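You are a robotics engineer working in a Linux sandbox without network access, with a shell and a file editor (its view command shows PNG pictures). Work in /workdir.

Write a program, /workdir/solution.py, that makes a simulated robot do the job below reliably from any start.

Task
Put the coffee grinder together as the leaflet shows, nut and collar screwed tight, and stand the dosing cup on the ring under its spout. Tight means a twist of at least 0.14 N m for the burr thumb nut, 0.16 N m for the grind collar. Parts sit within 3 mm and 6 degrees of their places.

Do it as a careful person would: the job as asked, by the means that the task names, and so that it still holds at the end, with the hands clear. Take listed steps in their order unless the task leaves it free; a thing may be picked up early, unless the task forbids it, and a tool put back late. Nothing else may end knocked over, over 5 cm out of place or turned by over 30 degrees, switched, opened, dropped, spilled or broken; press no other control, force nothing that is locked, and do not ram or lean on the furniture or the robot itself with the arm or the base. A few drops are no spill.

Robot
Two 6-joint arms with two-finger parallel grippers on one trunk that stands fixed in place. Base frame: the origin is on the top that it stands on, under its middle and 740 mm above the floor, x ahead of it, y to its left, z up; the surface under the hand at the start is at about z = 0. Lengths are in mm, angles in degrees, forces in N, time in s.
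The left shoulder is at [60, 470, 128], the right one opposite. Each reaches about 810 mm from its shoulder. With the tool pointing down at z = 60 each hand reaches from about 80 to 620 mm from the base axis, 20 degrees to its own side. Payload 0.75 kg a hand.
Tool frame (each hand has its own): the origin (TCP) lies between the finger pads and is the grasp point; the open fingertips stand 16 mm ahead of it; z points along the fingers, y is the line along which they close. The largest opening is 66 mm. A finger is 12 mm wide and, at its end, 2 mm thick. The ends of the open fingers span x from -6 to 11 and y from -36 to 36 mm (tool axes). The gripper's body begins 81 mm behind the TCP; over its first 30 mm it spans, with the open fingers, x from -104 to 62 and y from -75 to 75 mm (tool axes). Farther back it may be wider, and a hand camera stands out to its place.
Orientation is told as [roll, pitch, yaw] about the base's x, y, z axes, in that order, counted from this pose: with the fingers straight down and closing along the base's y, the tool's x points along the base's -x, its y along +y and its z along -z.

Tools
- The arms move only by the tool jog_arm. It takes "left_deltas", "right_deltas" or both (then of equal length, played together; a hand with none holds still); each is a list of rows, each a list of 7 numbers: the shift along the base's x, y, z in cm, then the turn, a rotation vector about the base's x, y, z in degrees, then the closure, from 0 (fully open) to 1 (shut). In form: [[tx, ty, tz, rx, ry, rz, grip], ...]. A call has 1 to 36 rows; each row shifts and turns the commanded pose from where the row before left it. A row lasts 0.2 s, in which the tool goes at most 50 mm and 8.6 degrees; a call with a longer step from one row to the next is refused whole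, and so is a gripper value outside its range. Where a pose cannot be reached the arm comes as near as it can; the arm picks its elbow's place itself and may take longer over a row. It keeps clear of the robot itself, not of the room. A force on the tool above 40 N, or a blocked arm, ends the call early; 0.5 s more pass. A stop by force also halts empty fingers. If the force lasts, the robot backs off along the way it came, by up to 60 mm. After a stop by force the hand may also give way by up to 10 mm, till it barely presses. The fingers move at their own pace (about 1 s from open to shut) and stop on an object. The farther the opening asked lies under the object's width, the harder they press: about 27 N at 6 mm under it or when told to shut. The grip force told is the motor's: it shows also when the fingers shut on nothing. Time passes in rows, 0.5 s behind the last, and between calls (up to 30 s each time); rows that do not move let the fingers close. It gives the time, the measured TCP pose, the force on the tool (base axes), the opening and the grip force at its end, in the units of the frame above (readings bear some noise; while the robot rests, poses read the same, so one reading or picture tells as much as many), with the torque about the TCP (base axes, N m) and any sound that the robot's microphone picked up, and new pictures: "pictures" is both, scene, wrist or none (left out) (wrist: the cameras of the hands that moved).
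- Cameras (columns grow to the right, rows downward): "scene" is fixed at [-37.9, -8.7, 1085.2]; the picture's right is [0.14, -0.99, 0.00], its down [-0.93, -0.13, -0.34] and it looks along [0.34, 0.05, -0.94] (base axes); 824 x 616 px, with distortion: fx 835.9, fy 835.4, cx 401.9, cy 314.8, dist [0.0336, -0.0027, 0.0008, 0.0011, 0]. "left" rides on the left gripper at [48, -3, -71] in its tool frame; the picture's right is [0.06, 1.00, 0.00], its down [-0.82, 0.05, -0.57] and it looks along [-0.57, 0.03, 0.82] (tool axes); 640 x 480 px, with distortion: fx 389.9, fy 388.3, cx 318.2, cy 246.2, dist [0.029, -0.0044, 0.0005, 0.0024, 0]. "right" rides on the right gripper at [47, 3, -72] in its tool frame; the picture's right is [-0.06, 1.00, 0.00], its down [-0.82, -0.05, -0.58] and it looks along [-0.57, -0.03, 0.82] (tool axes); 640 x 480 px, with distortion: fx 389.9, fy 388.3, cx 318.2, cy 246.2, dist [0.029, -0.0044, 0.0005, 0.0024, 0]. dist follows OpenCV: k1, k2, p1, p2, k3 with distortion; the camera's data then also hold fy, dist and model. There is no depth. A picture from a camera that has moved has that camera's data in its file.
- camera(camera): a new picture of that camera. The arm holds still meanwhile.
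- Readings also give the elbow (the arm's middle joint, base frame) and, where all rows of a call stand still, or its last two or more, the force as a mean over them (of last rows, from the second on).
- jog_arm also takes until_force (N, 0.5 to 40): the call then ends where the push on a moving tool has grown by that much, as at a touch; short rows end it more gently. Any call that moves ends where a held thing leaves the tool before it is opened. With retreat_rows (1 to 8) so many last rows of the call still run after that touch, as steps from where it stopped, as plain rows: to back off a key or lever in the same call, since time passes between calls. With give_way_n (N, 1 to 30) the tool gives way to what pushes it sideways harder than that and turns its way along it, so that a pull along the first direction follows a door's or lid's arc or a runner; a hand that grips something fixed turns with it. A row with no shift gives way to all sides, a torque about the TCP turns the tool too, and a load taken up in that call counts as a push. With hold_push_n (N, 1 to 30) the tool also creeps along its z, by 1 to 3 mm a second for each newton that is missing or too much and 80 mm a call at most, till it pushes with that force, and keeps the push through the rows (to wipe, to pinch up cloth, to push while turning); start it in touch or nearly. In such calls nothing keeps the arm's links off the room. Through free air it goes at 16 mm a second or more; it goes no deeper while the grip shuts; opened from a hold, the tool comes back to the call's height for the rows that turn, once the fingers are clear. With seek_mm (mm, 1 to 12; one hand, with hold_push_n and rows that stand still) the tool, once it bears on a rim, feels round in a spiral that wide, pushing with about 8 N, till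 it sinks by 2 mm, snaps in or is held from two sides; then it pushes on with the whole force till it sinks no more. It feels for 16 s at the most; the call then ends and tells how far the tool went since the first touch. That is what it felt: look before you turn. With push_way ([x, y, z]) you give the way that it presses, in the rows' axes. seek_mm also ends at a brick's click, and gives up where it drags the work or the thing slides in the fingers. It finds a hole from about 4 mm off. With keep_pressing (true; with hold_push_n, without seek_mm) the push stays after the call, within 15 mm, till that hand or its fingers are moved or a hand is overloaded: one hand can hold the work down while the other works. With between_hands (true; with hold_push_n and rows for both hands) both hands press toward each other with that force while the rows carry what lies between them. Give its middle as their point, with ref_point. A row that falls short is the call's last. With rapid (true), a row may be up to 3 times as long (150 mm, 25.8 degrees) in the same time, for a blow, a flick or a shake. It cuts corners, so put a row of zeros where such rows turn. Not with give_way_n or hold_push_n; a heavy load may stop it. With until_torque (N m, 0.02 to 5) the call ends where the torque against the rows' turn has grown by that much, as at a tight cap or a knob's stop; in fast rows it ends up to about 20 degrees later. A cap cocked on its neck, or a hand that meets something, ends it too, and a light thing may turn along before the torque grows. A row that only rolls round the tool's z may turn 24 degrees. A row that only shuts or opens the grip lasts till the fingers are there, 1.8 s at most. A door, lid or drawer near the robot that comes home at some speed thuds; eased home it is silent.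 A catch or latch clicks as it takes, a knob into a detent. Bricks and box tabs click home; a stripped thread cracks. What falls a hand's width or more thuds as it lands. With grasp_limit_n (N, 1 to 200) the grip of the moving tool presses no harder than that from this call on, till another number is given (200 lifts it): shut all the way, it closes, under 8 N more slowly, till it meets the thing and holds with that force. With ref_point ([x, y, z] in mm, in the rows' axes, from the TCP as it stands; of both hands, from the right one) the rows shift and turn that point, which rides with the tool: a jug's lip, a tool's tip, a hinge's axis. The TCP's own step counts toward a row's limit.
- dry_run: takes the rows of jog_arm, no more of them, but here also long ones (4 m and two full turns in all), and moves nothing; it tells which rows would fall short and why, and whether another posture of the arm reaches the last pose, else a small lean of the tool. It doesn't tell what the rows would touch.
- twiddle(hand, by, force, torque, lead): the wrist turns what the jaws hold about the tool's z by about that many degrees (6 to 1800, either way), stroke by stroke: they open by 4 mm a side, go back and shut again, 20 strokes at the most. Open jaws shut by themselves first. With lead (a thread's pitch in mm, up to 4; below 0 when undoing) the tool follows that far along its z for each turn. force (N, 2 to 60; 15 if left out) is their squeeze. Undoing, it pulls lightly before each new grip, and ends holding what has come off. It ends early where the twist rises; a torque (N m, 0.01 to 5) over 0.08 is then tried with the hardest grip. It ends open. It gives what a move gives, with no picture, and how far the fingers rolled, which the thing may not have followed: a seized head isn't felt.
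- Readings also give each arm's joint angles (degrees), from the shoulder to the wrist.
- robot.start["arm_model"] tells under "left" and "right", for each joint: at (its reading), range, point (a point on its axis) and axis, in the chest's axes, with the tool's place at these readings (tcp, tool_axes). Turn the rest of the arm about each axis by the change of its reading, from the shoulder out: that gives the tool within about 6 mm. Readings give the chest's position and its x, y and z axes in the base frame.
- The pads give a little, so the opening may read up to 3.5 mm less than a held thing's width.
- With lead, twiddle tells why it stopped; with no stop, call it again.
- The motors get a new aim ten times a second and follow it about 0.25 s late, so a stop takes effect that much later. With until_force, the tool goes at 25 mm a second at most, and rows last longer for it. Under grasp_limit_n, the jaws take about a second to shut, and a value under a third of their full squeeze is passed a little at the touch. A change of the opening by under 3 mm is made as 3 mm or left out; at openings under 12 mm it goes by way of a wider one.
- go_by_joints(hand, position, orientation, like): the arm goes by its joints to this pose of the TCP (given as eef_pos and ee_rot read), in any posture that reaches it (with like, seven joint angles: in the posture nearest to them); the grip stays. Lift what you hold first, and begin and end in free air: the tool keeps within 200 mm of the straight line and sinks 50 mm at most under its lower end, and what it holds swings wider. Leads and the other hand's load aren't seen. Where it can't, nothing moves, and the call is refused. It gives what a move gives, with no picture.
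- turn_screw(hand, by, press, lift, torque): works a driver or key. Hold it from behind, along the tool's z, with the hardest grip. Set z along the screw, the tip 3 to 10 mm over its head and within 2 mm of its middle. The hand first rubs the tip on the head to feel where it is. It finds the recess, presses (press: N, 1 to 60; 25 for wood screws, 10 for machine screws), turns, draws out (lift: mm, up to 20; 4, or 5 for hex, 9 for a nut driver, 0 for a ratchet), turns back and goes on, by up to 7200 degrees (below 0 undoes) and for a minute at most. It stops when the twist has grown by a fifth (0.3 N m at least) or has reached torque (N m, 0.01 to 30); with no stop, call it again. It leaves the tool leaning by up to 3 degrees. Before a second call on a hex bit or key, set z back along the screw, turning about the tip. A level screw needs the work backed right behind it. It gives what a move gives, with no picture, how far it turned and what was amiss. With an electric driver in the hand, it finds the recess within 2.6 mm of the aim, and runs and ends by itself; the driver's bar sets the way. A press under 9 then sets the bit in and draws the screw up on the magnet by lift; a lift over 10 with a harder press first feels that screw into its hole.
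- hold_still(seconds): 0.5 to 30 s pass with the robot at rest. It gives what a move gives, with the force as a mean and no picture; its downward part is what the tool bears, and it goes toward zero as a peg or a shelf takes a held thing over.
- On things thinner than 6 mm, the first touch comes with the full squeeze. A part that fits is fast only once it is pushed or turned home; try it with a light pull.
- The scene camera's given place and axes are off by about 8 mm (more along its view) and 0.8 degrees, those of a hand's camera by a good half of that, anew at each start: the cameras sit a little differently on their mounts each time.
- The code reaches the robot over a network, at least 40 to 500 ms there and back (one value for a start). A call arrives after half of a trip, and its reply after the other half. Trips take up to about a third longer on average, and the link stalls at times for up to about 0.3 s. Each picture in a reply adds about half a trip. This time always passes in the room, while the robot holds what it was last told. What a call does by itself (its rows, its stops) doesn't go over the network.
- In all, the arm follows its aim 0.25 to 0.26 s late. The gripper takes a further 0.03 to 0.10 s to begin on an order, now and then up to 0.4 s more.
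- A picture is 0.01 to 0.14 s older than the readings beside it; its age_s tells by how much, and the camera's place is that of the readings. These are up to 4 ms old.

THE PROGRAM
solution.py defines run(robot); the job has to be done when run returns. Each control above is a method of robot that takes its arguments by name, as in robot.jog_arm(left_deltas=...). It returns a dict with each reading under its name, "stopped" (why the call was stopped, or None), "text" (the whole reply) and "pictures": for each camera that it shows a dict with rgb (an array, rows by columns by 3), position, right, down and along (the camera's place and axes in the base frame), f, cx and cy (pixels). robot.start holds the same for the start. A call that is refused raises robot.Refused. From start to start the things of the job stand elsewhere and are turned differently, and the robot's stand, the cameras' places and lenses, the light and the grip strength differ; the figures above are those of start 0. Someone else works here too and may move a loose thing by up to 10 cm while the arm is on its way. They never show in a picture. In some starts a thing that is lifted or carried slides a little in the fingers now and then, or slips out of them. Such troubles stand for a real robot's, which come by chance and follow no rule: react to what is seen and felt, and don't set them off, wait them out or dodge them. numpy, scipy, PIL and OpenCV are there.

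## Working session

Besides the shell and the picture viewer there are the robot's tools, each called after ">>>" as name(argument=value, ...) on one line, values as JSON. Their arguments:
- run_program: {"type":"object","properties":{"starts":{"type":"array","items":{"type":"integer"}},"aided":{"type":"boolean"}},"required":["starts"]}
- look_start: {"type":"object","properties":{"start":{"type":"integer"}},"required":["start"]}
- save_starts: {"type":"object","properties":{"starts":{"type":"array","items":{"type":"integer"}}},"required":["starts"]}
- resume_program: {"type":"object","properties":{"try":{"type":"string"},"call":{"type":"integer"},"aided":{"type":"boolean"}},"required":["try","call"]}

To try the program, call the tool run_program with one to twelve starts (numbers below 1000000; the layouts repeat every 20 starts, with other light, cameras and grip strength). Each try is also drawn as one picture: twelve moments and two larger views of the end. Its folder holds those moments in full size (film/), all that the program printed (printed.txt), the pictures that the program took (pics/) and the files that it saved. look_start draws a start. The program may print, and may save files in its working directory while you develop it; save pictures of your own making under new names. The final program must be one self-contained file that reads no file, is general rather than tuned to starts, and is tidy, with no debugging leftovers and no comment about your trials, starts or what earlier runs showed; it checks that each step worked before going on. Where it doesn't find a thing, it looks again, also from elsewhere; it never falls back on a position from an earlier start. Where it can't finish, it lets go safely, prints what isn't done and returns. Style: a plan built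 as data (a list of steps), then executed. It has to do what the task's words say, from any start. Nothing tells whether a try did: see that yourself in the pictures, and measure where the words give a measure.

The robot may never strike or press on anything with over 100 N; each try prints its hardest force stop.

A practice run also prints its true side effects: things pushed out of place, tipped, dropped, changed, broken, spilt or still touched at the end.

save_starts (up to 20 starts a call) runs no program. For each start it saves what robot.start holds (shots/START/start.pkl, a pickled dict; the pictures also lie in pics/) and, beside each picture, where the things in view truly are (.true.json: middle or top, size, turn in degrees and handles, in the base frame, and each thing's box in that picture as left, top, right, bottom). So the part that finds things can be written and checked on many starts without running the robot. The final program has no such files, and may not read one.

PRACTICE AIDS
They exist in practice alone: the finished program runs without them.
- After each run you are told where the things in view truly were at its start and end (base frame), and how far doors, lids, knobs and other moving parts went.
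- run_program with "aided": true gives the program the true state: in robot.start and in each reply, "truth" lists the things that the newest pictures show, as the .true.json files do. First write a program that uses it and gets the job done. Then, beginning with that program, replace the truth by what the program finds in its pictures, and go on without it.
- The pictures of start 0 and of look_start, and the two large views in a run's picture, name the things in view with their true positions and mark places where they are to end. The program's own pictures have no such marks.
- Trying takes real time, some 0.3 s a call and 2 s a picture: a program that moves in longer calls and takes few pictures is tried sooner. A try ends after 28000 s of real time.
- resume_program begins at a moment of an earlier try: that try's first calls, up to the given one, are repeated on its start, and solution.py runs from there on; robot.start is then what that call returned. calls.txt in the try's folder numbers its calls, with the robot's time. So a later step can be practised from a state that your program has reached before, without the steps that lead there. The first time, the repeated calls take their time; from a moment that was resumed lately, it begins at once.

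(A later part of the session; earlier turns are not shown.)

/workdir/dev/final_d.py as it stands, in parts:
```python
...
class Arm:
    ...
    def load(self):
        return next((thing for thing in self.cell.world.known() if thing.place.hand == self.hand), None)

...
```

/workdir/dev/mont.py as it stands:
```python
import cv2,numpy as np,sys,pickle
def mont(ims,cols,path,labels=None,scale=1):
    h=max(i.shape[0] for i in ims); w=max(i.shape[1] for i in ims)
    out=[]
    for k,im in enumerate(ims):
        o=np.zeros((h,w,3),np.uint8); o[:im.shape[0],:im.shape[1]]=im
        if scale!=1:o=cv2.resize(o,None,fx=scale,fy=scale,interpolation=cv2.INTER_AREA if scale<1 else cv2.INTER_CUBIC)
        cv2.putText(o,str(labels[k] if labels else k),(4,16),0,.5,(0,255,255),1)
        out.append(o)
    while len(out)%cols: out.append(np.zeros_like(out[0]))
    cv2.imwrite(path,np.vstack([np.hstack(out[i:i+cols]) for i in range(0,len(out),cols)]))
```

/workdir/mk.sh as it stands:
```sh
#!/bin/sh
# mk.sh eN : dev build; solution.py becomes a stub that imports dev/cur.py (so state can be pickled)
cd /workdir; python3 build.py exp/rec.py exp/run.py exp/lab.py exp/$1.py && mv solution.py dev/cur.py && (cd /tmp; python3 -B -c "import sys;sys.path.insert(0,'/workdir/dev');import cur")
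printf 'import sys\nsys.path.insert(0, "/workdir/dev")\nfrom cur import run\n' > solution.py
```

```bash
cd /workdir && sed -n 440,480p src/70_skills.py; cat src/60_planning.py
```

```text
        if arm.grips(part):
            return
    arm.set_opening(part.width + 10)
    raise Trouble(f"the {part.name} is not on its thread")


def bites(stroke, thread, usual, rises, split):
    """Turns step by step, and stops where the twist has risen over its usual values."""
    for twist, easy in zip(stroke.twists(split), np.repeat(usual, split)):
        rises.append(twist - easy)
        if rises[-1] > MOST_RISE or sum(rises[-thread.steps:]) > thread.rise * thread.steps:
            note("  BITE", np.array(rises[-thread.steps:]))
            rises.clear()
            return True
    note("  rises", np.array(rises[-len(usual) * split:]))
    return False


def tighten(cell, part, thread):
    """Turns a part down its thread, stroke by stroke, until it is tight."""
    stroke = best_stroke(cell, part, height_on_axis(cell, part), thread.end)
    arm, first, last = stroke.arm, *stroke.spins[[0, -1]]
    note("STROKE", arm.hand, between(stroke.grip[:3, 2], -Z), first - last)
    arm.other.rest()
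    arm.set_opening(part.width + 10)
    arm.approach(stroke.tool(first))
    cell.look(arm, cell.world.grinder, part)
    arm.glide(stroke.tool(first))
    easy, rises, tight, sink = [list(stroke.twists())], [], 0, thread.pitch * (first - last) / 360
    for _ in range(int(2 * (stroke.height - thread.end) / sink) + 10):
        arm.move(stroke.postures(stroke.spin, first))
        take_up(cell, part, thread, stroke)
        left, usual = stroke.height - thread.end, np.median(easy, axis=0)
        if left < sink + 1.5:
            tight += bites(stroke, thread, usual, rises, thread.split) and left < sink + 1
        elif len(easy) > 2:
            arm.push(stroke.postures(first, last), 20)
        elif not bites(stroke, thread, usual, rises, 1):
            easy.append(usual + rises[-len(usual):])
        note("  stroke", stroke.height, apply(inv(cell.world.grinder.place.pose) @ arm.tool, PINCH), arm.opening, arm.reading("gripper_force"), truth(cell, part))
        arm.set_opening(part.width + 10)


# ---------------------------------------------------------------- choosing postures

PINCH = np.array([3, 0, 13.5])
TILTS = (18, 28, 8, 36, 44, 52, 62, 70, -10, -22, -32)
FALLEN_TILTS = (18, 28, 36, 44, 52, 62, 75, 90, 118, 128, -28, -44, -52, -62, -90, -128)
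SPINS = np.arange(0, 360, 4)
SPUN = np.array([turn(Z, spin) for spin in SPINS])


def grip(height, tilt):
    """The tool's pose in the frame of a part that it pinches at this height."""
    return tool_pose(height * Z, 0, tilt) @ shift(-PINCH)


def off_table(poses):
    """Raises tool poses a little where the fingertips would graze the table."""
    tips = np.vstack([Fingers(20).corners(side, 0) for side in (1, -1)])
    lowest = (poses[..., 2, :3] @ tips.T).min(-1) + poses[..., 2, 3]
    return poses + np.multiply.outer(np.clip(1.3 - lowest, 0, 2.2), shift(Z) - np.eye(4))


@dataclass
class Goal:
    """Where a part may go: a way for its foot in the frame of a base, and a turn to follow there."""
    base: Thing
    way: np.ndarray
    twist: int = 0


@dataclass
class Grasp:
    """An arm and its grip, which counts from a stance: the part's frame, spun or taken from its other end."""
    arm: Arm
    stance: np.ndarray
    grip: np.ndarray

    def on(self, part):
        return off_table(part.place.pose @ self.stance @ self.grip)

    def held(self, part):
        """The part's pose in the tool frame once the pads have centred it and squared it up."""
        pose = inv(self.arm.tool) @ part.place.pose @ self.stance
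        pinch = apply(pose, part.pinch * Z) * (1, 0, 1)
        return shift(pinch) @ turn(Y, bearing(pose[[2, 0], 2])) @ shift(-part.pinch * Z)


@dataclass
class Course:
    """How an arm brings the part that it holds along a way; points are in the base's frame."""
    arm: Arm
    part: Thing
    base: Thing
    way: np.ndarray
    spin: float

    @property
    def foot(self):
        return apply(inv(self.base.place.pose) @ self.arm.tool, self.part.place.pose[:3, 3])

    def tool(self, foot, turned=0):
        return self.base.place.pose @ shift(foot) @ turn(Z, self.spin - turned) @ inv(self.part.place.pose)

    def glide(self, foot, across, along):
        if norm(self.foot - foot) > 6:
            self.arm.glide(self.tool(foot))
        self.arm.settle(self.tool(foot), self.part.place.pose[:3, 3], across, along)

    def press(self, *feet):
        self.arm.push([self.arm.joints(self.tool(foot)) for foot in feet])
        note("   press", feet[-1], "->", self.foot, self.arm.opening, self.arm.reading("force"))

    def rub(self, foot, radius):
        self.press(*circle(foot, radius, 10)[:, :3], foot)


def planning_room(arm, part, opening):
    return Room(arm.cell.world, arm.hand, RESTING, min(opening, FULL_OPENING), [part])


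def effort(arm, room, poses):
    """How awkward it is at each spin to pass through these tool poses; infinite where it cannot be done."""
    paths, efforts = arm.rig.joints(np.stack(poses, 1)), np.full(len(poses[0]), np.inf)
    reached = comfort(paths).min(1) >= 0
    paths = paths[reached]
    gaps = room.clearance(paths.reshape(-1, 6)).reshape(paths.shape[:2])
    cost = ((8 / (abs(gaps) + 1)).sum(1) + 12 / (3 + comfort(paths).min(1))
            + abs(paths[..., [3, 5]]).max(1).sum(1) / (90 * DEG)
            + sum(4 * np.exp(-(norm(paths - snag).min(1) / (25 * DEG)) ** 2) for snag in arm.snags))
    efforts[reached] = np.where(gaps.min(1) >= 1, cost, np.inf)
    return efforts


def efforts_round(arm, room, base, feet, hold):
    """The efforts of taking a part's foot through points of a base's frame, and of backing off."""
    poses = [base.place.pose @ shift(foot) @ SPUN @ hold for foot in feet]
    return effort(arm, room, poses + [poses[-1] @ shift(-back * Z) for back in (12, BACK)])


def best_grasp(arm, part, hold):
    """The easiest stance at which to take a part with this grip, as (effort, grasp)."""
    stances = np.concatenate([end @ SPUN for end in part.shape.ends[:1 if upright(part.place.pose) else None]])
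    poses = off_table(part.place.pose @ stances @ hold)
    efforts = effort(arm, planning_room(arm, part, part.width + 18),
                     [poses @ shift(-back * Z) for back in (0, 12, BACK, 60)] + [shift(LIFT * Z) @ poses])
    return efforts.min(), Grasp(arm, stances[efforts.argmin()], hold)


def best_course(arm, part, hold, goals):
    """The easiest goal and spin for a part that is held with this grip, as (effort, course)."""
    room, options = planning_room(arm, part, part.width + 7), [(np.inf, None)]
    for goal in goals:
        ending = efforts_round(arm, room, goal.base, goal.way[-1:], hold)
        efforts = np.mean([np.roll(ending, k) for k in range(1 + goal.twist // SPINS[1])], axis=0)
        if np.isfinite(efforts).any():
            efforts = (efforts + efforts_round(arm, room, goal.base, goal.way, hold)) / 2
            options.append((efforts.min(), Course(arm, part, goal.base, goal.way, SPINS[efforts.argmin()])))
    return min(options, key=itemgetter(0))


def choose_grasp(cell, part, goals):
    """The easiest grasp from which the same hand can bring a part to one of the goals, or None."""
    best, chosen = np.inf, None
    tilts, height = (TILTS, part.pinch) if upright(part.place.pose) else (FALLEN_TILTS, part.pinch + 2)
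    for tilt, arm in product(tilts, cell.arms.values()):
        hold = grip(height, tilt)
        taking, grasp = best_grasp(arm, part, hold)
        total = taking + abs(tilt - TILTS[0]) / 10
        if total < best and (total := total + best_course(arm, part, hold, goals)[0]) < best:
            best, chosen = total, grasp
    note("  grasp", part.name, best, chosen and (chosen.arm.hand, round(bearing(-chosen.grip[[2, 0], 2] * (1, -1))), chosen.on(part)[:3, 2]))
    return chosen


def free_spots(world, part):
    """Some clear spots on the table that both arms reach."""
    room = Room(world, "left", RESTING, FULL_OPENING, [part])
    spots = np.array(list(product(range(165, 500, 15), range(-300, 301, 15), [0])), float)
    gaps = np.minimum(room.distance(spots + 20 * Z) - part.shape.widest, 130)
    cost = np.max([norm(spots - rig.shoulder) for rig in world.rigs.values()], axis=0) - 2 * gaps
    cost[gaps < 35], chosen = np.inf, []
    while len(chosen) < 4 and np.isfinite(cost.min()):
        chosen.append(spots[cost.argmin()])
        cost[norm(spots - chosen[-1]) < 70] = np.inf
    return chosen


def table_goal(pose):
    return Goal(Thing("table", None, []).put(pose, None), np.outer((LIFT, 6, 1.5), pose[2, :3]))


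def table_goals(world, part):
    """Lists of goals on the table: standing, then leaning and lying with the top towards the robot."""
    spots = free_spots(world, part)
    for lean, yaws in ((0, [0]), (60, [120, 180, 240]), (90, [120, 180, 240])):
        yield [table_goal(shift(spot) @ resting(part.shape, turn(Z, yaw) @ turn(Y, lean)))
               for spot in spots for yaw in yaws]


@dataclass
class Stroke:
    """The spins about the grinder's axis through which an arm turns a part that sits at this height."""
    arm: Arm
    grip: np.ndarray
    spins: np.ndarray
    height: float
    spin: float = None

    def tool(self, spin):
        return self.arm.cell.world.grinder.place.pose @ shift(self.height * Z) @ turn(Z, spin) @ self.grip

    def postures(self, first, last):
        self.spin = last
        spins = np.linspace(first, last, 2 + int(abs(last - first) / 6))[1:]
        return [self.arm.joints(self.tool(spin)) for spin in spins]

    def twists(self, split=1):
        """Turns step by step, and yields the twist after each step."""
        spins = np.linspace(*self.spins[[0, -1]], 1 + split * (len(self.spins) - 1))
        for first, last in zip(spins, spins[1:]):
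            self.arm.push(self.postures(first, last), 20)
            yield self.arm.reading("ft_torque")[2]


def best_stroke(cell, part, height, end):
    """The longest stroke for a part whose foot goes down the grinder's axis from a height to its end."""
    options = []
    for tilt, arm in product((0, 10, 20, 28, 36, 44, 52), cell.arms.values()):
        room, hold = planning_room(arm, part, part.width + 10), grip(part.pinch, tilt)
        efforts = efforts_round(arm, room, cell.world.grinder, np.outer((end, height), Z), hold)
        for start in range(len(SPINS)):
            run = np.roll(efforts[::-1], start + 1)[:71]
            count = np.cumprod(run < np.min(efforts) + 4).sum()
            if count > 8:
                stroke = Stroke(arm, hold, SPINS[start] - SPINS[:count:2], height)
                options.append((count / 2 - tilt / 7 - run[:count].mean(), stroke))
    if not options:
        raise Trouble(f"neither arm can turn the {part.name}")
    return max(options, key=itemgetter(0))[1]


VIEW_OPTIONS = sorted(product((0, 40, 90, 160), range(-180, 180, 20), (0, -12, 12, -24, 24, -40)),
                      key=lambda option: abs(np.array(option)) @ (1 / 35, 1 / 30, 1 / 12))


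def viewpoint(arm, target, distance, yaw, tilt):
    """The free posture nearest to this view from which the camera sees a target, or None."""
    room = arm.room()
    for farther, turned, tipped in VIEW_OPTIONS:
        pose = tool_pose(0 * Z, yaw + turned, tilt + tipped)
        camera = pose @ arm.rig.mount
        q = arm.rig.joints(shift(target - apply(camera, (distance + farther) * Z)) @ pose)
        if comfort(q) >= 0 and room.clearance(q)[0] > 28:
            if room.distance(target - np.outer(range(50, int(distance + farther), 10), camera[:3, 2])).min() > 3:
                return q
    return None
```

```bash
cd /workdir && ls runs/047_start209 ; ls runs/047_start209/pics | grep png | tail -32 | tr '\n' ' '; tail -75 runs/047_start209/calls.txt | tr '\n' ';'; cat dev/m.py; cat runs/047_start209/pics/$(ls runs/047_start209/pics | grep json | tail -1)
```

```text
calls.txt
film
film.png
pics
printed.txt
solution.py
712_left.png 714_left.png 718_left.png 720_left.png 722_left.png 724_right.png 728_left.png 741_left.png 747_left.png 751_right.png 753_right.png 755_right.png 758_right.png 760_right.png 763_right.png 765_right.png 767_right.png 769_left.png 772_right.png 777_right.png 781_right.png 788_right.png 828_right.png 869_right.png 910_right.png 914_right.png 916_right.png 918_right.png 922_right.png 924_right.png 927_right.png 929_right.png 803 1440.8 s jog_arm;804 1442.1 s jog_arm;805 1443.8 s jog_arm;806 1451.8 s jog_arm;807 1454.9 s jog_arm;808 1455.8 s jog_arm;809 1458.4 s jog_arm;810 1459.8 s jog_arm;811 1461.1 s jog_arm;812 1462.4 s jog_arm;813 1463.7 s jog_arm;814 1465.0 s jog_arm;815 1466.3 s jog_arm;816 1467.6 s jog_arm;817 1468.9 s jog_arm;818 1470.3 s jog_arm;819 1471.6 s jog_arm;820 1472.8 s jog_arm;821 1474.1 s jog_arm;822 1475.4 s jog_arm;823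 1476.7 s jog_arm;824 1478.0 s jog_arm;825 1479.3 s jog_arm;826 1480.6 s jog_arm;827 1481.9 s jog_arm;828 1483.3 s jog_arm;829 1484.6 s jog_arm;830 1485.9 s jog_arm;831 1487.2 s jog_arm;832 1488.5 s jog_arm;833 1489.8 s jog_arm;834 1491.1 s jog_arm;835 1492.4 s jog_arm;836 1493.7 s jog_arm;837 1495.0 s jog_arm;838 1496.3 s jog_arm;839 1497.6 s jog_arm;840 1498.9 s jog_arm;841 1500.2 s jog_arm;842 1501.5 s jog_arm;843 1502.9 s jog_arm;844 1504.2 s jog_arm;845 1505.5 s jog_arm;846 1513.4 s jog_arm;847 1516.8 s jog_arm;848 1517.7 s jog_arm;849 1521.8 s jog_arm;850 1523.6 s jog_arm;851 1528.7 s jog_arm;852 1529.6 s jog_arm;853 1531.9 s jog_arm;854 1532.8 s jog_arm;855 1535.6 s jog_arm;856 1536.5 s jog_arm;857 1538.2 s jog_arm;858 1540.1 s jog_arm;859 1541.0 s jog_arm;860 1543.5 s jog_arm;861 1544.4 s jog_arm;862 1546.1 s jog_arm;863 1547.9 s jog_arm;864 1548.8 s jog_arm;865 1550.9 s jog_arm;866 1551.8 s jog_arm;867 1554.2 s jog_arm;868 1556.5 s jog_arm;869 1558.4 s jog_arm;870 1559.9 s jog_arm;871 1562.2 s jog_arm;872 1564.2 s jog_arm;873 1565.3 s go_by_joints;874 1567.3 s jog_arm;875 1569.4 s jog_arm;876 1571.5 s jog_arm;877 1573.8 s jog_arm;"m.py RUN zoom file-prefixes... : montage of a run's pictures, upright"
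import sys,glob,cv2,numpy as np
sys.path.insert(0,'/workdir/dev')
from mont import mont
run=glob.glob('/workdir/runs/'+sys.argv[1]+'*')[0];z=float(sys.argv[2]);ims=[];L=[]
for k in sys.argv[3:]:
    f=[f for f in sorted(glob.glob(run+'/pics/%03d_*.png'%int(k)))][0];im=cv2.imread(f)[::-1,::-1];H,W=im.shape[:2];w,h=int(W/z/2),int(H/z/2);cy=H//2+(30 if z>1.2 else 0);im=im[cy-h:cy+h,W//2-w:W//2+w]
    ims.append(cv2.resize((255*(im/255.)**.75).astype(np.uint8),(512,384),interpolation=cv2.INTER_CUBIC));L.append(f.split('/')[-1])
mont(ims,3,'/workdir/pics/a.png',labels=L)
{"position": [189.5, -78.5, 268.3], "right": [-0.932, 0.3621, 0.0163], "down": [0.2478, 0.6037, 0.7578], "along": [0.2646, 0.7103, -0.6523], "f": 389.9, "cx": 318.2, "cy": 246.2, "fy": 388.3, "dist": [0.029, -0.0044, 0.0005, 0.0024, 0], "model": "radial", "age_s": 0.053}
```

View /workdir/runs/047_start209/film.png

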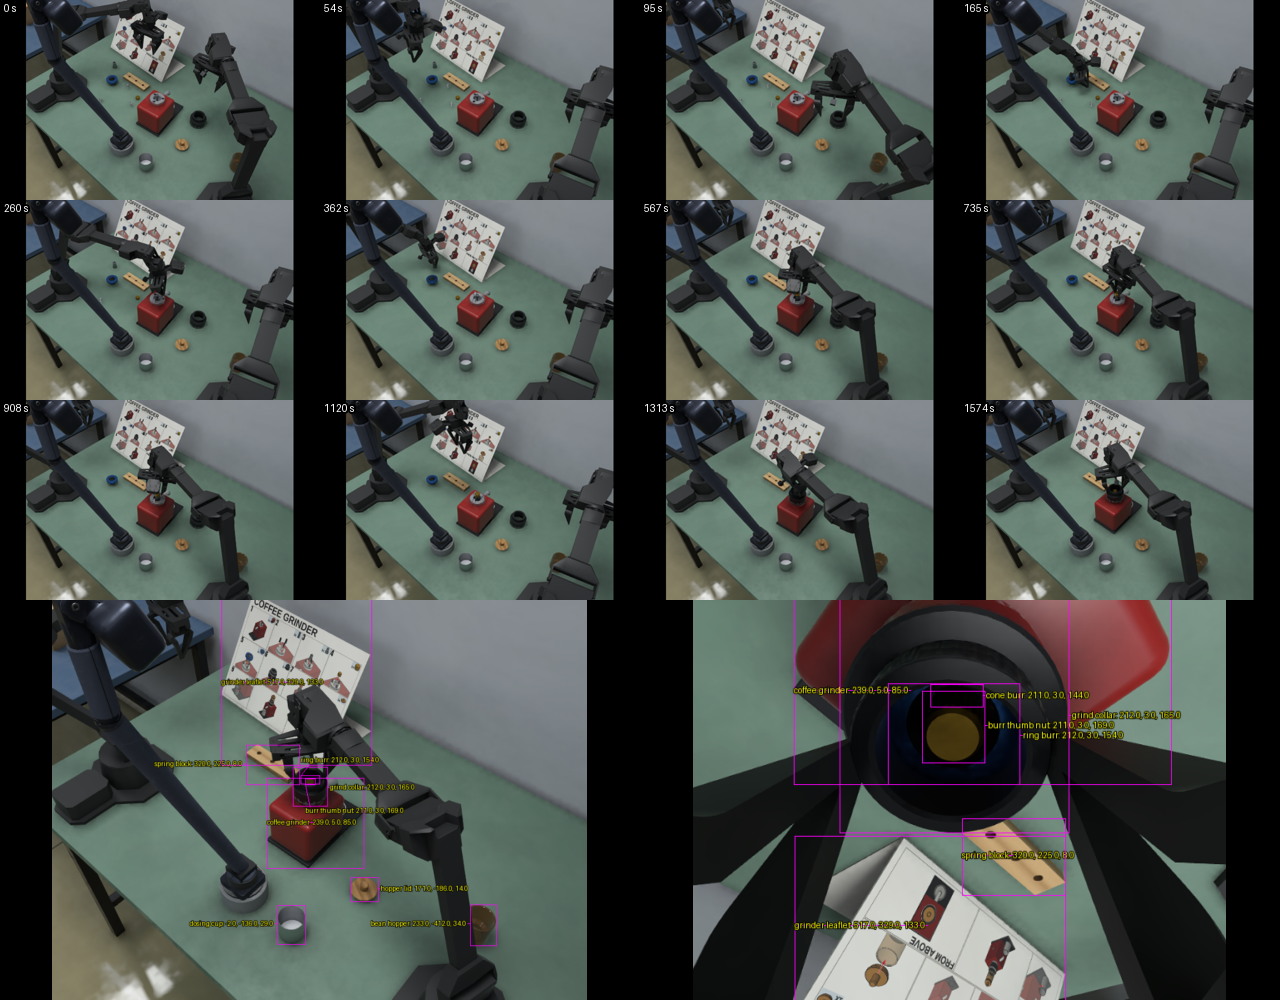

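```bash
cd /workdir && python3 dev/m.py 047_start209 1 781 788 828 869 910 914 916 918 922 924 927 929; for k in 781 788 828 869 910 914 916 918 922 924 927 929; do python3 -c "
import json,glob;d=json.load(open(glob.glob('runs/047_start209/pics/${k}_*.json')[0]));print($k,d['position'],d['along'])"; done; sed -n 725,803p runs/047_start209/calls.txt | tr '\n' ';'
```

```text
781 [145.3, 15.8, 257.3] [0.7161, -0.3146, -0.623]
788 [247.5, 8.4, 302.6] [-0.5033, -0.2731, -0.8198]
828 [246.7, 7.7, 267.2] [-0.509, -0.2747, -0.8157]
869 [247.4, 9.1, 270.4] [-0.5109, -0.2718, -0.8156]
910 [245.7, 4.9, 272.0] [-0.5085, -0.2682, -0.8181]
914 [63.3, -134.7, 428.1] [0.4496, 0.3636, -0.8159]
916 [43.8, -62.8, 290.8] [0.7668, 0.2054, -0.6081]
918 [157.0, -157.7, 272.5] [0.2779, 0.7474, -0.6035]
922 [184.3, -91.4, 281.6] [0.2845, 0.7504, -0.5966]
924 [186.6, -80.3, 251.7] [0.2781, 0.7516, -0.5981]
927 [186.7, -80.9, 249.6] [0.2773, 0.7541, -0.5954]
929 [189.5, -78.5, 268.3] [0.2646, 0.7103, -0.6523]
725 1322.6 s jog_arm;726 1329.1 s jog_arm;727 1331.2 s jog_arm;728 1332.1 s jog_arm;729 1334.8 s jog_arm;730 1336.1 s jog_arm;731 1337.4 s jog_arm;732 1338.7 s jog_arm;733 1340.0 s jog_arm;734 1341.4 s jog_arm;735 1342.7 s jog_arm;736 1344.0 s jog_arm;737 1345.3 s jog_arm;738 1346.6 s jog_arm;739 1348.0 s jog_arm;740 1349.3 s jog_arm;741 1350.6 s jog_arm;742 1351.9 s jog_arm;743 1353.2 s jog_arm;744 1354.5 s jog_arm;745 1355.8 s jog_arm;746 1357.1 s jog_arm;747 1358.4 s jog_arm;748 1359.7 s jog_arm;749 1361.0 s jog_arm;750 1362.3 s jog_arm;751 1363.6 s jog_arm;752 1364.9 s jog_arm;753 1366.2 s jog_arm;754 1367.5 s jog_arm;755 1368.8 s jog_arm;756 1370.1 s jog_arm;757 1371.4 s jog_arm;758 1372.7 s jog_arm;759 1374.0 s jog_arm;760 1375.3 s jog_arm;761 1376.6 s jog_arm;762 1377.9 s jog_arm;763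 1379.2 s jog_arm;764 1380.5 s jog_arm;765 1388.5 s jog_arm;766 1391.6 s jog_arm;767 1392.5 s jog_arm;768 1394.4 s jog_arm;769 1396.2 s jog_arm;770 1397.6 s jog_arm;771 1398.8 s jog_arm;772 1400.1 s jog_arm;773 1401.4 s jog_arm;774 1402.8 s jog_arm;775 1404.2 s jog_arm;776 1405.5 s jog_arm;777 1406.8 s jog_arm;778 1408.1 s jog_arm;779 1409.5 s jog_arm;780 1410.8 s jog_arm;781 1412.1 s jog_arm;782 1413.4 s jog_arm;783 1414.7 s jog_arm;784 1416.0 s jog_arm;785 1417.3 s jog_arm;786 1418.6 s jog_arm;787 1419.9 s jog_arm;788 1421.2 s jog_arm;789 1422.5 s jog_arm;790 1423.8 s jog_arm;791 1425.1 s jog_arm;792 1426.4 s jog_arm;793 1427.7 s jog_arm;794 1429.0 s jog_arm;795 1430.3 s jog_arm;796 1431.6 s jog_arm;797 1432.9 s jog_arm;798 1434.2 s jog_arm;799 1435.5 s jog_arm;800 1436.8 s jog_arm;801 1438.1 s jog_arm;802 1439.5 s jog_arm;803 1440.8 s jog_arm;
```

View /workdir/pics/a.png

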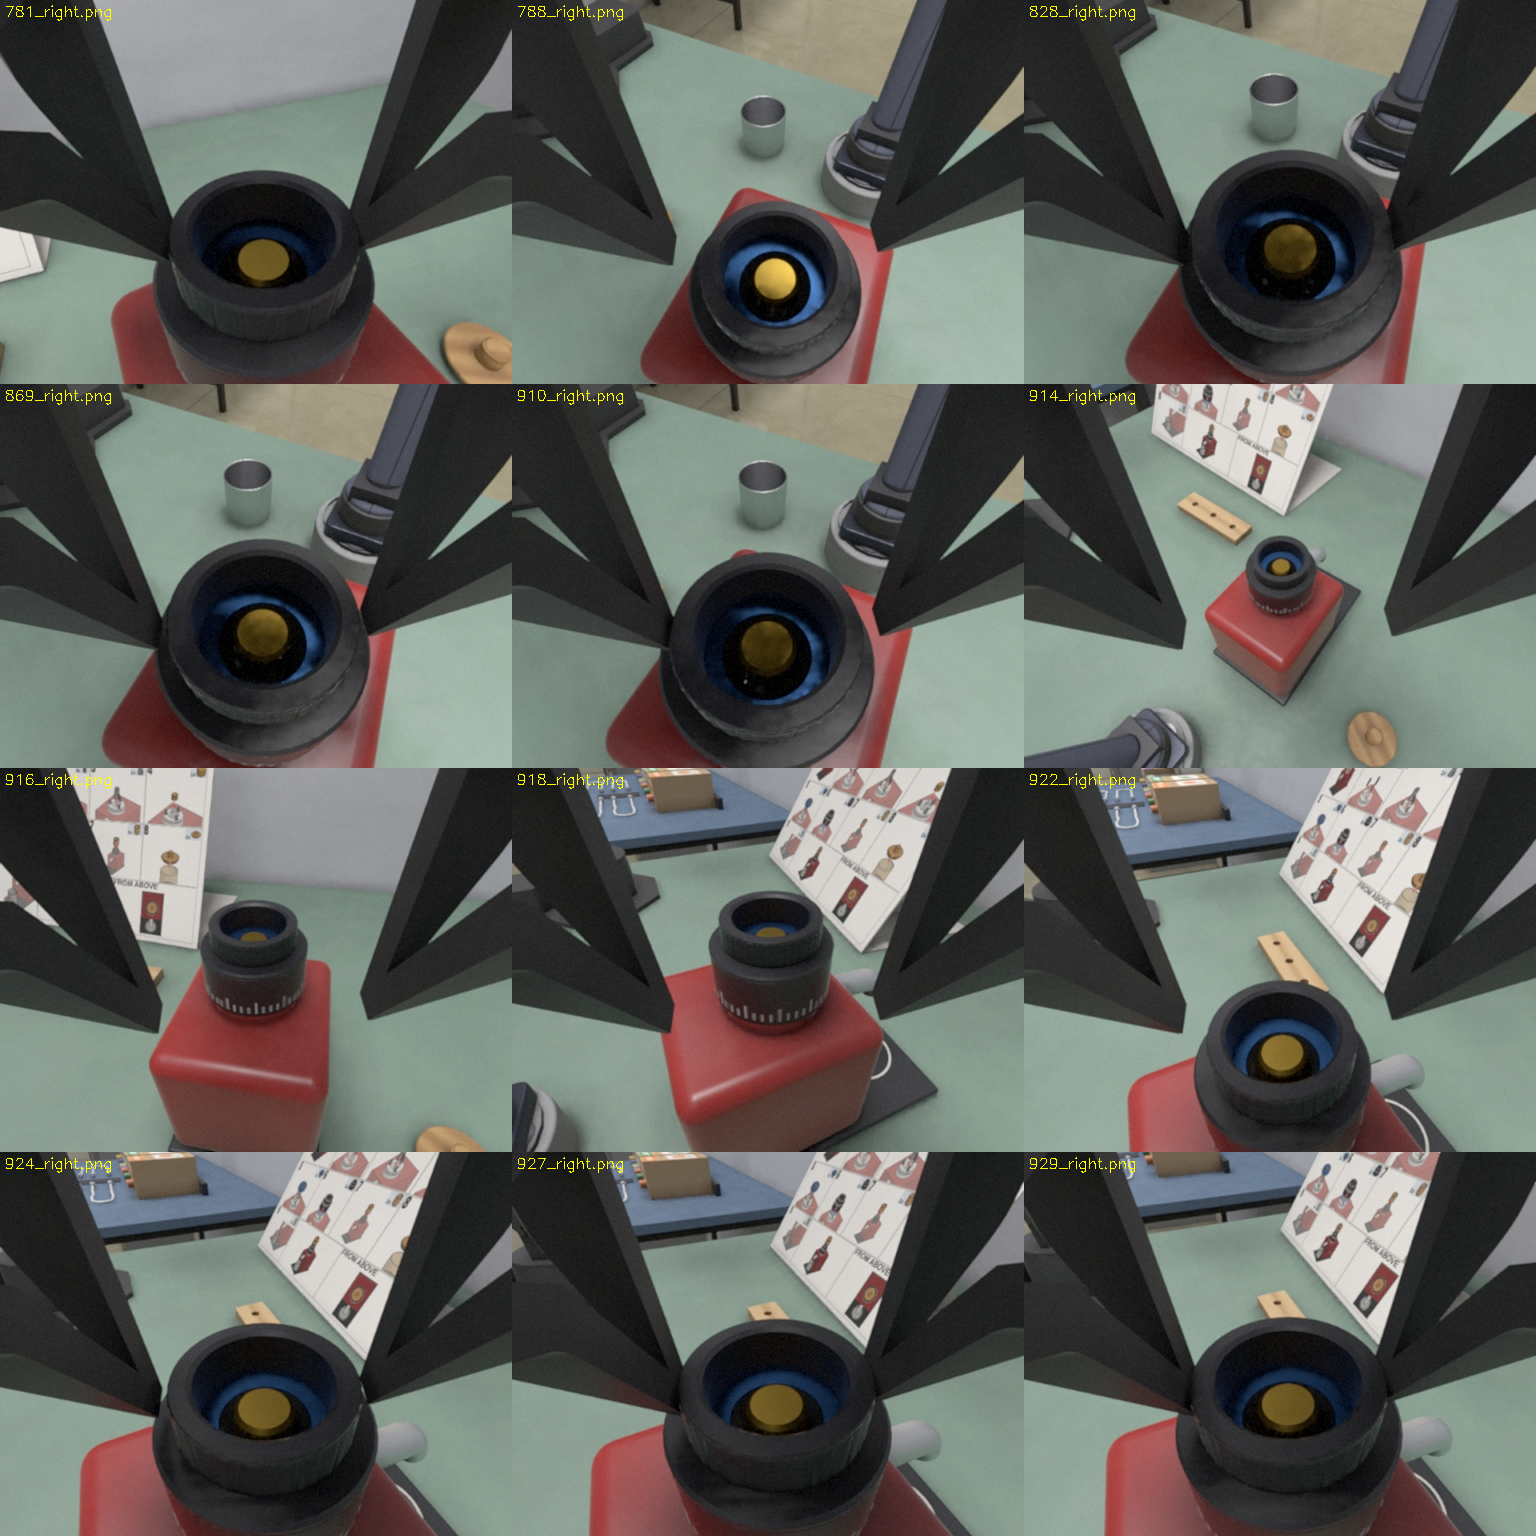

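```bash
cd /workdir && python3 - <<'E'
import glob,json,numpy as np,os
fs=sorted(glob.glob('runs/047_start215/pics/*.json'),key=lambda f:int(os.path.basename(f).split('_')[0]))
print(len(fs))
out=[]
for f in fs:
    d=json.load(open(f));p=np.array(d['position']);a=np.array(d['along']);n=int(os.path.basename(f).split('_')[0])
    t=p-a*p[2]/a[2]
    out.append('%d%s(%d,%d|%d)'%(n,os.path.basename(f).split('_')[1][0],t[0],t[1],p[2]))
print(' '.join(out[-260:]))
E
```

```text
478
974l(296,287|394) 976l(251,163|398) 979r(416,-398|392) 981r(308,-302|392) 983r(582,-297|392) 985r(421,-389|391) 987r(608,-185|388) 989r(452,46|390) 991r(45,-114|392) 993r(265,-195|398) 995r(188,-88|396) 998l(408,370|402) 1000l(452,284|394) 1002l(535,389|388) 1005l(582,108|391) 1007l(331,1|394) 1009l(86,274|391) 1011l(258,171|398) 1013l(144,114|401) 1016r(396,-282|397) 1018r(422,-249|394) 1020r(560,-293|388) 1022r(550,-21|387) 1024r(281,36|397) 1026r(191,-102|397) 1028r(68,-79|396) 1031l(484,66|276) 1033l(483,72|271) 1035l(476,75|267) 1038r(459,54|266) 1040r(454,50|263) 1042r(455,46|264) 1045l(397,486|398) 1048l(324,304|395) 1050l(594,363|395) 1052l(363,454|386) 1054l(603,287|390) 1056l(498,28|392) 1058l(63,102|394) 1060l(292,288|392) 1062l(250,162|399) 1065r(418,-396|395) 1067r(304,-300|394) 1069r(581,-297|392) 1071r(421,-389|390) 1073r(609,-184|389) 1075r(449,45|390) 1077r(46,-116|393) 1079r(264,-196|399) 1081r(185,-90|396) 1084l(405,367|401) 1087l(452,290|395) 1089l(535,389|389) 1091l(581,110|391) 1093l(332,0|394) 1095l(86,275|391) 1097l(259,172|397) 1099l(145,110|402) 1102r(393,-285|396) 1104r(423,-253|391) 1106r(566,-296|390) 1108r(550,-17|389) 1110r(277,27|391) 1112r(198,-96|402) 1114r(67,-84|394) 1117l(484,67|269) 1119l(484,70|275) 1121l(480,76|270) 1124r(455,56|266) 1126r(456,48|262) 1128r(452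,44|265) 1131l(394,483|396) 1133l(322,304|394) 1136l(594,366|394) 1138l(365,450|387) 1140l(603,291|390) 1142l(493,31|390) 1144l(63,104|392) 1146l(293,285|393) 1148l(250,162|398) 1151r(424,-396|397) 1153r(303,-299|395) 1155r(582,-296|393) 1157r(423,-389|390) 1159r(614,-184|388) 1161r(447,44|390) 1163r(45,-113|392) 1165r(266,-196|398) 1167r(186,-89|396) 1170l(406,368|400) 1172l(451,287|393) 1174l(536,389|390) 1176l(581,114|392) 1178l(332,-1|394) 1180l(86,275|392) 1182l(258,172|397) 1184l(145,111|403) 1188r(395,-280|396) 1190r(419,-251|394) 1192r(566,-297|390) 1194r(547,-16|387) 1196r(280,26|390) 1198r(193,-98|399) 1200r(67,-82|397) 1203l(485,69|275) 1205l(485,69|274) 1207l(480,75|269) 1210r(449,54|263) 1212r(455,49|263) 1214r(456,44|266) 1217l(396,484|396) 1219l(321,301|394) 1221l(593,369|392) 1223l(362,455|389) 1225l(605,286|387) 1227l(492,32|393) 1229l(64,105|393) 1231l(294,290|392) 1233l(250,160|398) 1236r(419,-395|396) 1239r(306,-304|393) 1241r(581,-297|391) 1243r(422,-390|390) 1245r(612,-180|388) 1247r(449,42|389) 1249r(47,-114|392) 1251r(264,-196|399) 1253r(187,-86|396) 1256l(403,365|397) 1258l(451,283|393) 1260l(537,390|391) 1262l(584,110|393) 1264l(333,4|392) 1266l(84,275|390) 1268l(260,174|399) 1270l(145,112|401) 1273r(394,-283|398) 1275r(421,-254|392) 1277r(564,-296|391) 1279r(554,-14|391) 1281r(275,27|390) 1283r(195,-98|400) 1285r(67,-83|396) 1288l(484,64|275) 1290l(480,70|272) 1292l(478,73|267) 1296r(457,49|263) 1298r(456,48|261) 1300r(455,45|264) 1303l(399,485|397) 1305l(323,304|394) 1307l(596,367|394) 1309l(364,454|389) 1311l(603,288|388) 1313l(494,30|393) 1315l(62,103|395) 1317l(294,288|393) 1319l(250,161|399) 1322r(420,-397|398) 1324r(306,-305|391) 1326r(582,-297|392) 1328r(418,-391|388) 1330r(621,-178|395) 1332r(446,37|385) 1334r(45,-116|391) 1336r(270,-196|398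) 1338r(185,-89|397) 1341l(406,365|401) 1343l(450,285|395) 1345l(535,387|388) 1347l(578,111|393) 1349l(332,2|395) 1352l(83,275|390) 1354l(258,171|399) 1356l(144,112|401) 1359r(391,-281|397) 1361r(418,-254|392) 1363r(563,-291|390) 1365r(548,-19|388) 1367r(279,28|391) 1369r(198,-101|399) 1371r(66,-82|399) 1374l(481,57|274) 1376l(481,72|272) 1378l(482,78|271) 1381r(454,50|260) 1383r(454,49|262) 1385r(454,44|266) 1388l(397,482|395) 1390l(322,310|392) 1392l(594,364|396) 1394l(363,450|389) 1396l(599,286|385) 1398l(498,26|395) 1400l(64,105|391) 1402l(294,287|394) 1404l(252,164|399) 1407r(419,-397|395) 1409r(303,-304|392) 1412r(582,-296|392) 1414r(419,-386|390) 1416r(613,-185|389) 1418r(448,42|390) 1420r(46,-114|391) 1422r(268,-195|402) 1424r(185,-88|395) 1427l(407,365|399) 1429l(451,286|396) 1431l(534,389|388) 1433l(581,112|391) 1435l(328,3|393) 1437l(88,273|390) 1439l(261,173|399) 1441l(145,111|402) 1444r(387,-283|396) 1446r(422,-247|393) 1448r(569,-299|392) 1450r(546,-20|388) 1452r(280,33|394) 1454r(199,-92|401) 1456r(66,-80|398) 1459l(482,60|275) 1461l(481,67|271) 1463l(483,76|271) 1466r(455,47|257) 1468r(454,48|263) 1470r(455,45|265) 1474l(397,485|395) 1476l(323,303|394) 1478l(594,367|394) 1480l(364,448|389) 1482l(604,289|388) 1484l(494,27|396) 1486l(66,101|393) 1488l(294,289|393) 1490l(250,160|398) 1493r(422,-394|397) 1495r(303,-309|390) 1497r(581,-298|394) 1499r(416,-392|391) 1501r(613,-184|388) 1503r(452,45|389) 1505r(45,-115|390) 1507r(264,-195|401) 1509r(188,-87|397) 1512l(405,367|401) 1514l(452,289|393) 1516l(532,382|390) 1518l(579,115|392) 1520l(333,1|395) 1522l(86,272|391) 1524l(259,173|397) 1526l(144,110|402) 1529r(391,-282|398) 1531r(425,-252|394) 1533r(561,-292|389) 1535r(549,-21|389) 1537r(277,28|392) 1539r(195,-95|400) 1541r(67,-85|396)
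```

View /workdir/runs/047_start215/film.png

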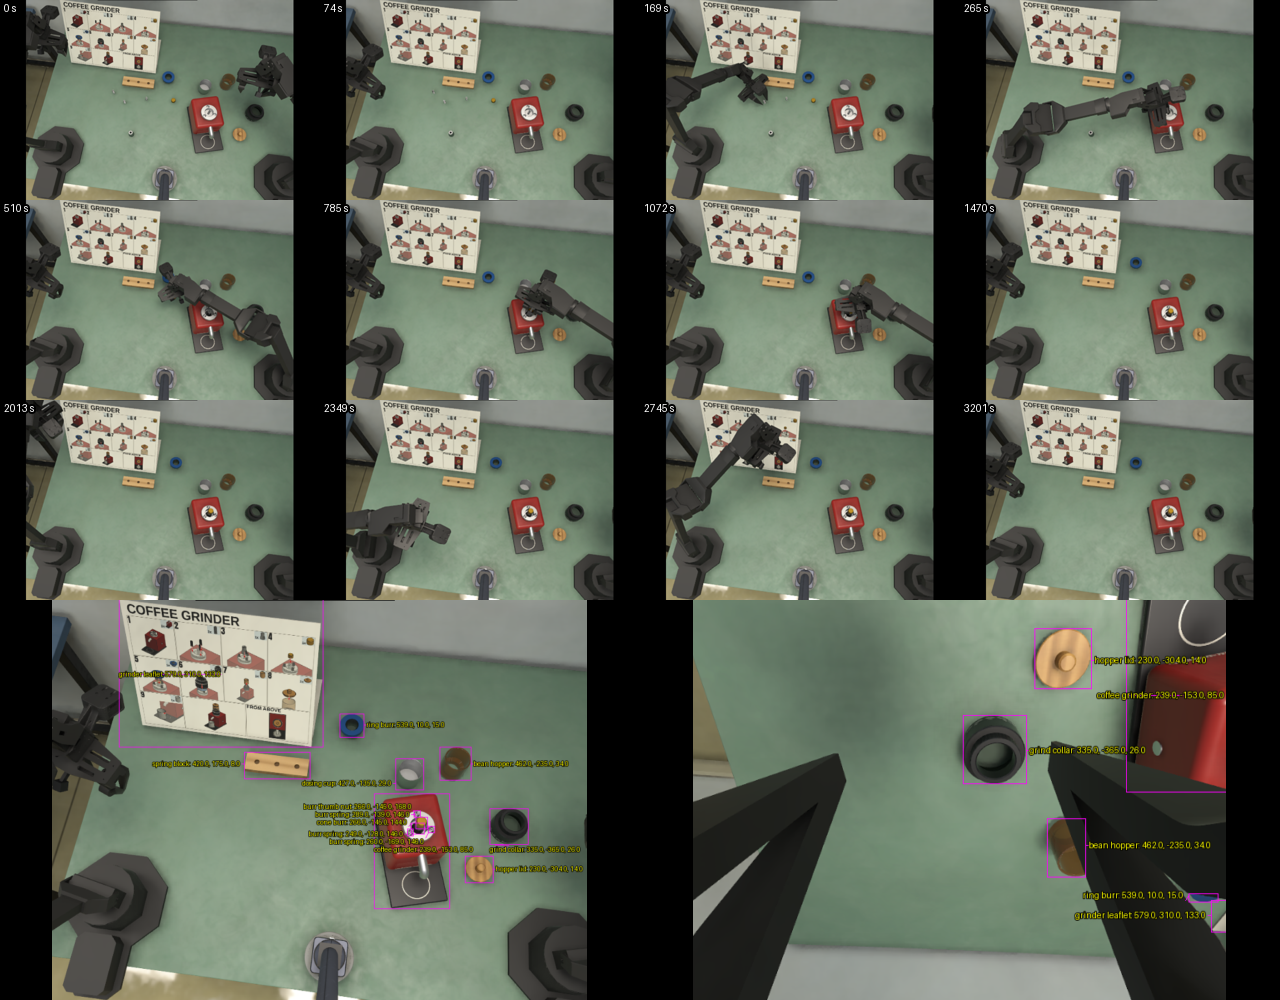

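```bash
cd /workdir && python3 - <<'E'
import glob,json,numpy as np,os
fs=sorted(glob.glob('runs/047_start215/pics/*.json'),key=lambda f:int(os.path.basename(f).split('_')[0]))
out=[]
for f in fs:
    d=json.load(open(f));p=np.array(d['position']);a=np.array(d['along']);n=int(os.path.basename(f).split('_')[0])
    t=p-a*p[2]/a[2]
    if 660<n<980:out.append('%d%s(%d,%d|%d)'%(n,os.path.basename(f).split('_')[1][0],t[0],t[1],p[2]))
print(' '.join(out))
E
cat exp/rec.py exp/run.py exp/lab.py exp/all.py; cat dev/t0.py; cat lf.sh
```

```text
699r(146,-177|251) 711r(145,-177|254) 721r(120,-145|287) 723r(452,48|279) 725r(452,48|147) 727r(458,51|124) 731l(410,438|397) 733l(259,350|394) 735l(535,312|393) 738l(442,445|387) 740l(609,205|390) 742l(424,-1|391) 744l(57,183|392) 746l(288,230|395) 748l(208,132|399) 751r(416,-341|398) 753r(253,-367|395) 755r(511,-260|392) 757r(496,-361|392) 759r(599,-105|388) 761r(371,54|390) 763r(62,-190|393) 765r(242,-150|396) 768r(137,-74|397) 771l(482,66|274) 773l(483,69|275) 775l(481,76|270) 778r(460,50|265) 780r(454,51|260) 782r(450,42|263) 785l(393,485|395) 788l(318,303|393) 790l(593,366|393) 792l(362,455|389) 794l(607,286|390) 796l(493,30|390) 798l(64,102|392) 800l(291,286|394) 802l(253,162|397) 805r(422,-395|396) 807r(301,-307|395) 809r(582,-294|391) 811r(422,-389|390) 813r(607,-185|387) 815r(453,52|393) 817r(45,-119|389) 820r(266,-195|399) 822r(186,-88|395) 825l(402,372|396) 827l(448,283|395) 829l(534,389|389) 831l(580,112|390) 833l(327,-4|395) 835l(86,276|390) 837l(256,173|396) 839l(146,110|401) 843r(392,-281|395) 845r(420,-248|395) 847r(561,-290|388) 849r(550,-20|389) 851r(276,28|391) 853r(195,-99|399) 855r(68,-79|397) 858l(480,67|273) 860l(485,65|273) 862l(482,76|270) 866r(457,49|263) 868r(455,49|263) 870r(454,46|265) 873l(397,485|396) 875l(327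,302|393) 877l(589,366|394) 879l(361,452|387) 881l(606,291|389) 883l(497,24|393) 885l(62,104|394) 887l(293,284|394) 889l(253,163|399) 892r(414,-399|395) 894r(304,-302|393) 896r(582,-297|394) 898r(419,-388|390) 901r(614,-180|389) 903r(448,42|389) 905r(46,-115|393) 907r(262,-197|399) 909r(190,-87|396) 912l(406,366|398) 914l(452,285|394) 916l(535,390|389) 918l(580,111|390) 920l(331,0|396) 922l(85,275|390) 924l(257,171|399) 926l(147,113|402) 929r(393,-285|394) 931r(424,-248|392) 934r(566,-297|392) 936r(551,-16|388) 938r(280,27|389) 940r(197,-94|403) 942r(67,-82|397) 945l(485,65|273) 947l(481,71|272) 949l(480,76|269) 952r(454,54|267) 954r(455,47|260) 956r(455,44|262) 959l(394,486|395) 961l(324,303|395) 963l(591,367|392) 966l(363,455|388) 968l(601,286|389) 970l(499,29|392) 972l(63,103|392) 974l(296,287|394) 976l(251,163|398) 979r(416,-398|392)
import os
os.environ["OMP_NUM_THREADS"] = "1"
import sys, pickle, time, traceback, os
np.set_printoptions(precision=2, suppress=True, linewidth=200)
cv2.setNumThreads(1)
LOG = open("log.txt", "w")
def note(*a):
    print(*[round(float(x), 2) if isinstance(x, (float, np.floating)) else x for x in a], file=LOG, flush=True)
class Recorder:
    def __init__(s, robot):
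        s.robot, s.start, s.Refused, s.t0, s.n, s.file = robot, robot.start, robot.Refused, time.time(), 0, open("log.pkl", "wb")
        pickle.dump(s.start, s.file)
    def __getattr__(s, name):
        def f(**kw):
            t = time.time(); r = getattr(s.robot, name)(**kw); s.n += 1
            q = dict(r); q["pictures"] = {k: dict(v, rgb=None) for k, v in (r.get("pictures") or {}).items()}
            pickle.dump(dict(n=s.n, name=name, kw=kw, r=q, real=time.time() - t), s.file); s.file.flush()
            return r
        return f
    def save(s): s.file.close()
KIND = {"burr spring": "spring", "cone burr": "cone", "burr thumb nut": "nut", "ring burr": "ring", "grind collar": "collar", "bean hopper": "hopper", "hopper lid": "lid", "dosing cup": "cup"}
KIND = {"burr spring": "spring", "cone burr": "cone", "burr thumb nut": "nut", "ring burr": "ring", "grind collar": "collar", "bean hopper": "hopper", "hopper lid": "lid", "dosing cup": "cup"}
def run(robot):
    rec = Recorder(robot)
    try:
        go(rec)
    except Exception:
        note(traceback.format_exc()); print(traceback.format_exc()[-400:])
    finally:
        note("real", time.time() - rec.t0, "calls", rec.n); rec.save()
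def KD(th): return 'block' if 'block' in th.name else 'nut' if 'nut' in th.name else th.name.split()[0]
def gpose(t): return shift([*t['centre'][:2], 0]) @ turn(Z, t['yaw']) @ shift([0, 28, 0])
def truth(cell, thing):
    T = [t for t in cell.reply.get('truth') or [] if KIND.get(t['name']) == KD(thing)]
    if not T or not thing.place: return ''
    c = apply(cell.world.pose(thing.place, cell.joints), thing.shape.centre); t = min(T, key=lambda t: norm(c - t['centre']))
    g = [t for t in cell.reply['truth'] if t['name'] == 'coffee grinder']; G = cell.world.grinder.place
    if g and G and norm(c - G.pose[:3, 3]) < 330:
        return 'T: inG true %s est %s tilt %s yaw %s' % (apply(inv(gpose(g[-1])), t['centre']).round(1), apply(inv(G.pose), c).round(1), t['tilt'], t.get('yaw'))
    return 'T: est-true %s tilt %s yaw %s' % ((c - t['centre']).round(1), t['tilt'], t.get('yaw'))
def keep(cell, name):
    r, cell.robot = cell.robot, None; reply = cell.reply; cell.reply = {**reply, 'pictures': {}}
    pickle.dump(cell, open(name + '.pkl', 'wb')); cell.robot, cell.reply = r, reply; note('KEPT', name, 'call', r.n + getattr(cell, 'n0', 0), 't', cell.reply['t'])
def restore(rec, path, n0=0):
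    cell = pickle.load(open('/workdir/runs/' + path + '.pkl', 'rb')); cell.robot = rec; cell.reply = {**cell.reply, **rec.start}; cell.n0 = n0
    return cell
def execute(cell, first=0, last=99):
    for number, step in list(enumerate(PLAN))[first:last]:
        trouble = perform(cell, step)
        if trouble:
            print("Not done", step.task, trouble); break
        keep(cell, 's%d' % (number + 1))
    else: print("done")
    clear_hands(cell)
def go(rec):
    execute(Cell(rec))
import sys,pickle,time;sys.path.insert(0,'/workdir/dev')
from lib import *
from mont import mont
np.set_printoptions(precision=2,suppress=True,linewidth=190)
def readq(r,h):
    T=frame(Rotation.from_euler('xyz',r[h+'_ee_rot'],degrees=True).as_matrix()@np.diag([-1.,1,-1]),np.array(r[h+'_eef_pos'])-[60,470*SIDE[h],127.9]);return posture(T)
def show(pic,shape,pose,others=(),size=380,whole=False,im=None):
    L=visible_edges(shape,pose,others);uv=imaged(pic,pose,L)[0]
    if whole or not len(uv):c=np.array([320,240]);w=640
    else:c=(uv.max(0)+uv.min(0))/2;w=min(max((uv.max(0)-uv.min(0)).max()*1.25,40),640)
    k=size/w;M=np.array([[-k,0,size/2+k*c[0]],[0,-k,size/2+k*c[1]]])
    im=cv2.warpAffine((255*(pic.rgb[...,::-1]/255.)**.7).astype(np.uint8),M,(size,size),flags=cv2.INTER_CUBIC)
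    for u,ok in zip(uv@M[:,:2].T+M[:,2],pic.usable(uv)):cv2.circle(im,tuple(np.rint(u*8).astype(int).tolist()),7,(255,0,255) if ok else (0,200,255),-1,cv2.LINE_AA,3)
    return im
def gpose(t): return shift([*t['centre'][:2],0])@turn(Z,t['yaw'])@shift([0,29,0])
def loadlog(run):
    s,C=pickle.load(open(run+'/log.pkl','rb'))
    last=s
    for c in C:
        c['r']=last={**last,'truth':None,**c['r']}
        for p in c['r']['pictures'].values():p['rgb']=cv2.imdecode(p['rgb'],1)
    return s,C
def picof(W,r,h):
    pic=Picture(r['pictures'][h],h,{k:readq(r,k) for k in SIDE})
    for hull in Fingers(r[h+'_width']).hulls():pic.hide(pic.free,apply(inv(W.rigs[h].mount),hull),4)
    return pic
import glob,os
def loadlog(run,n0=0):
    if not os.path.isdir(run): run=sorted(glob.glob('/workdir/runs/'+run+'*'))[0]
    f=open(run+'/log.pkl','rb');s=pickle.load(f)
    if isinstance(s,tuple):
        s,C=s
        for c in C:
            for p in c['r']['pictures'].values():p['rgb']=cv2.imdecode(p['rgb'],1)
    else:
        C=[]
        while True:
            try:C.append(pickle.load(f))
            except Exception:break
        for h in SIDE:
            files=sorted(glob.glob(run+'/pics/*_%s.png'%h),key=lambda f:int(os.path.basename(f).split('_')[0]));P=[c['r']['pictures'][h] for c in C if h in c['r']['pictures']]
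            for p,f in zip(P[::-1],files[::-1]):p['file']=f
        for c in C:c['r']['pictures']={h:Lazy(p) for h,p in c['r']['pictures'].items()}
    last=s
    for c in C:c['r']=last={**last,'truth':None,**c['r']}
    return s,C
class Lazy(dict):
    def __getitem__(s,k):return cv2.imread(s['file'])[...,::-1].copy() if k=='rgb' else dict.__getitem__(s,k)
#!/bin/sh
# lf.sh RUN [width]: the log without vision details
./lg.sh $1 ${2:-150} | grep -v "^ follow\|^ same\|^ track\|^ load\|^ settle\|^ -\?[0-9]"
```

```bash
cd /workdir && ./mk.sh all && cp dev/cur.py dev/cur48.py && printf 'import sys\nsys.path.insert(0, "/workdir/dev")\nfrom cur48 import run\n' > solution.py
```

```text
(no output)
```

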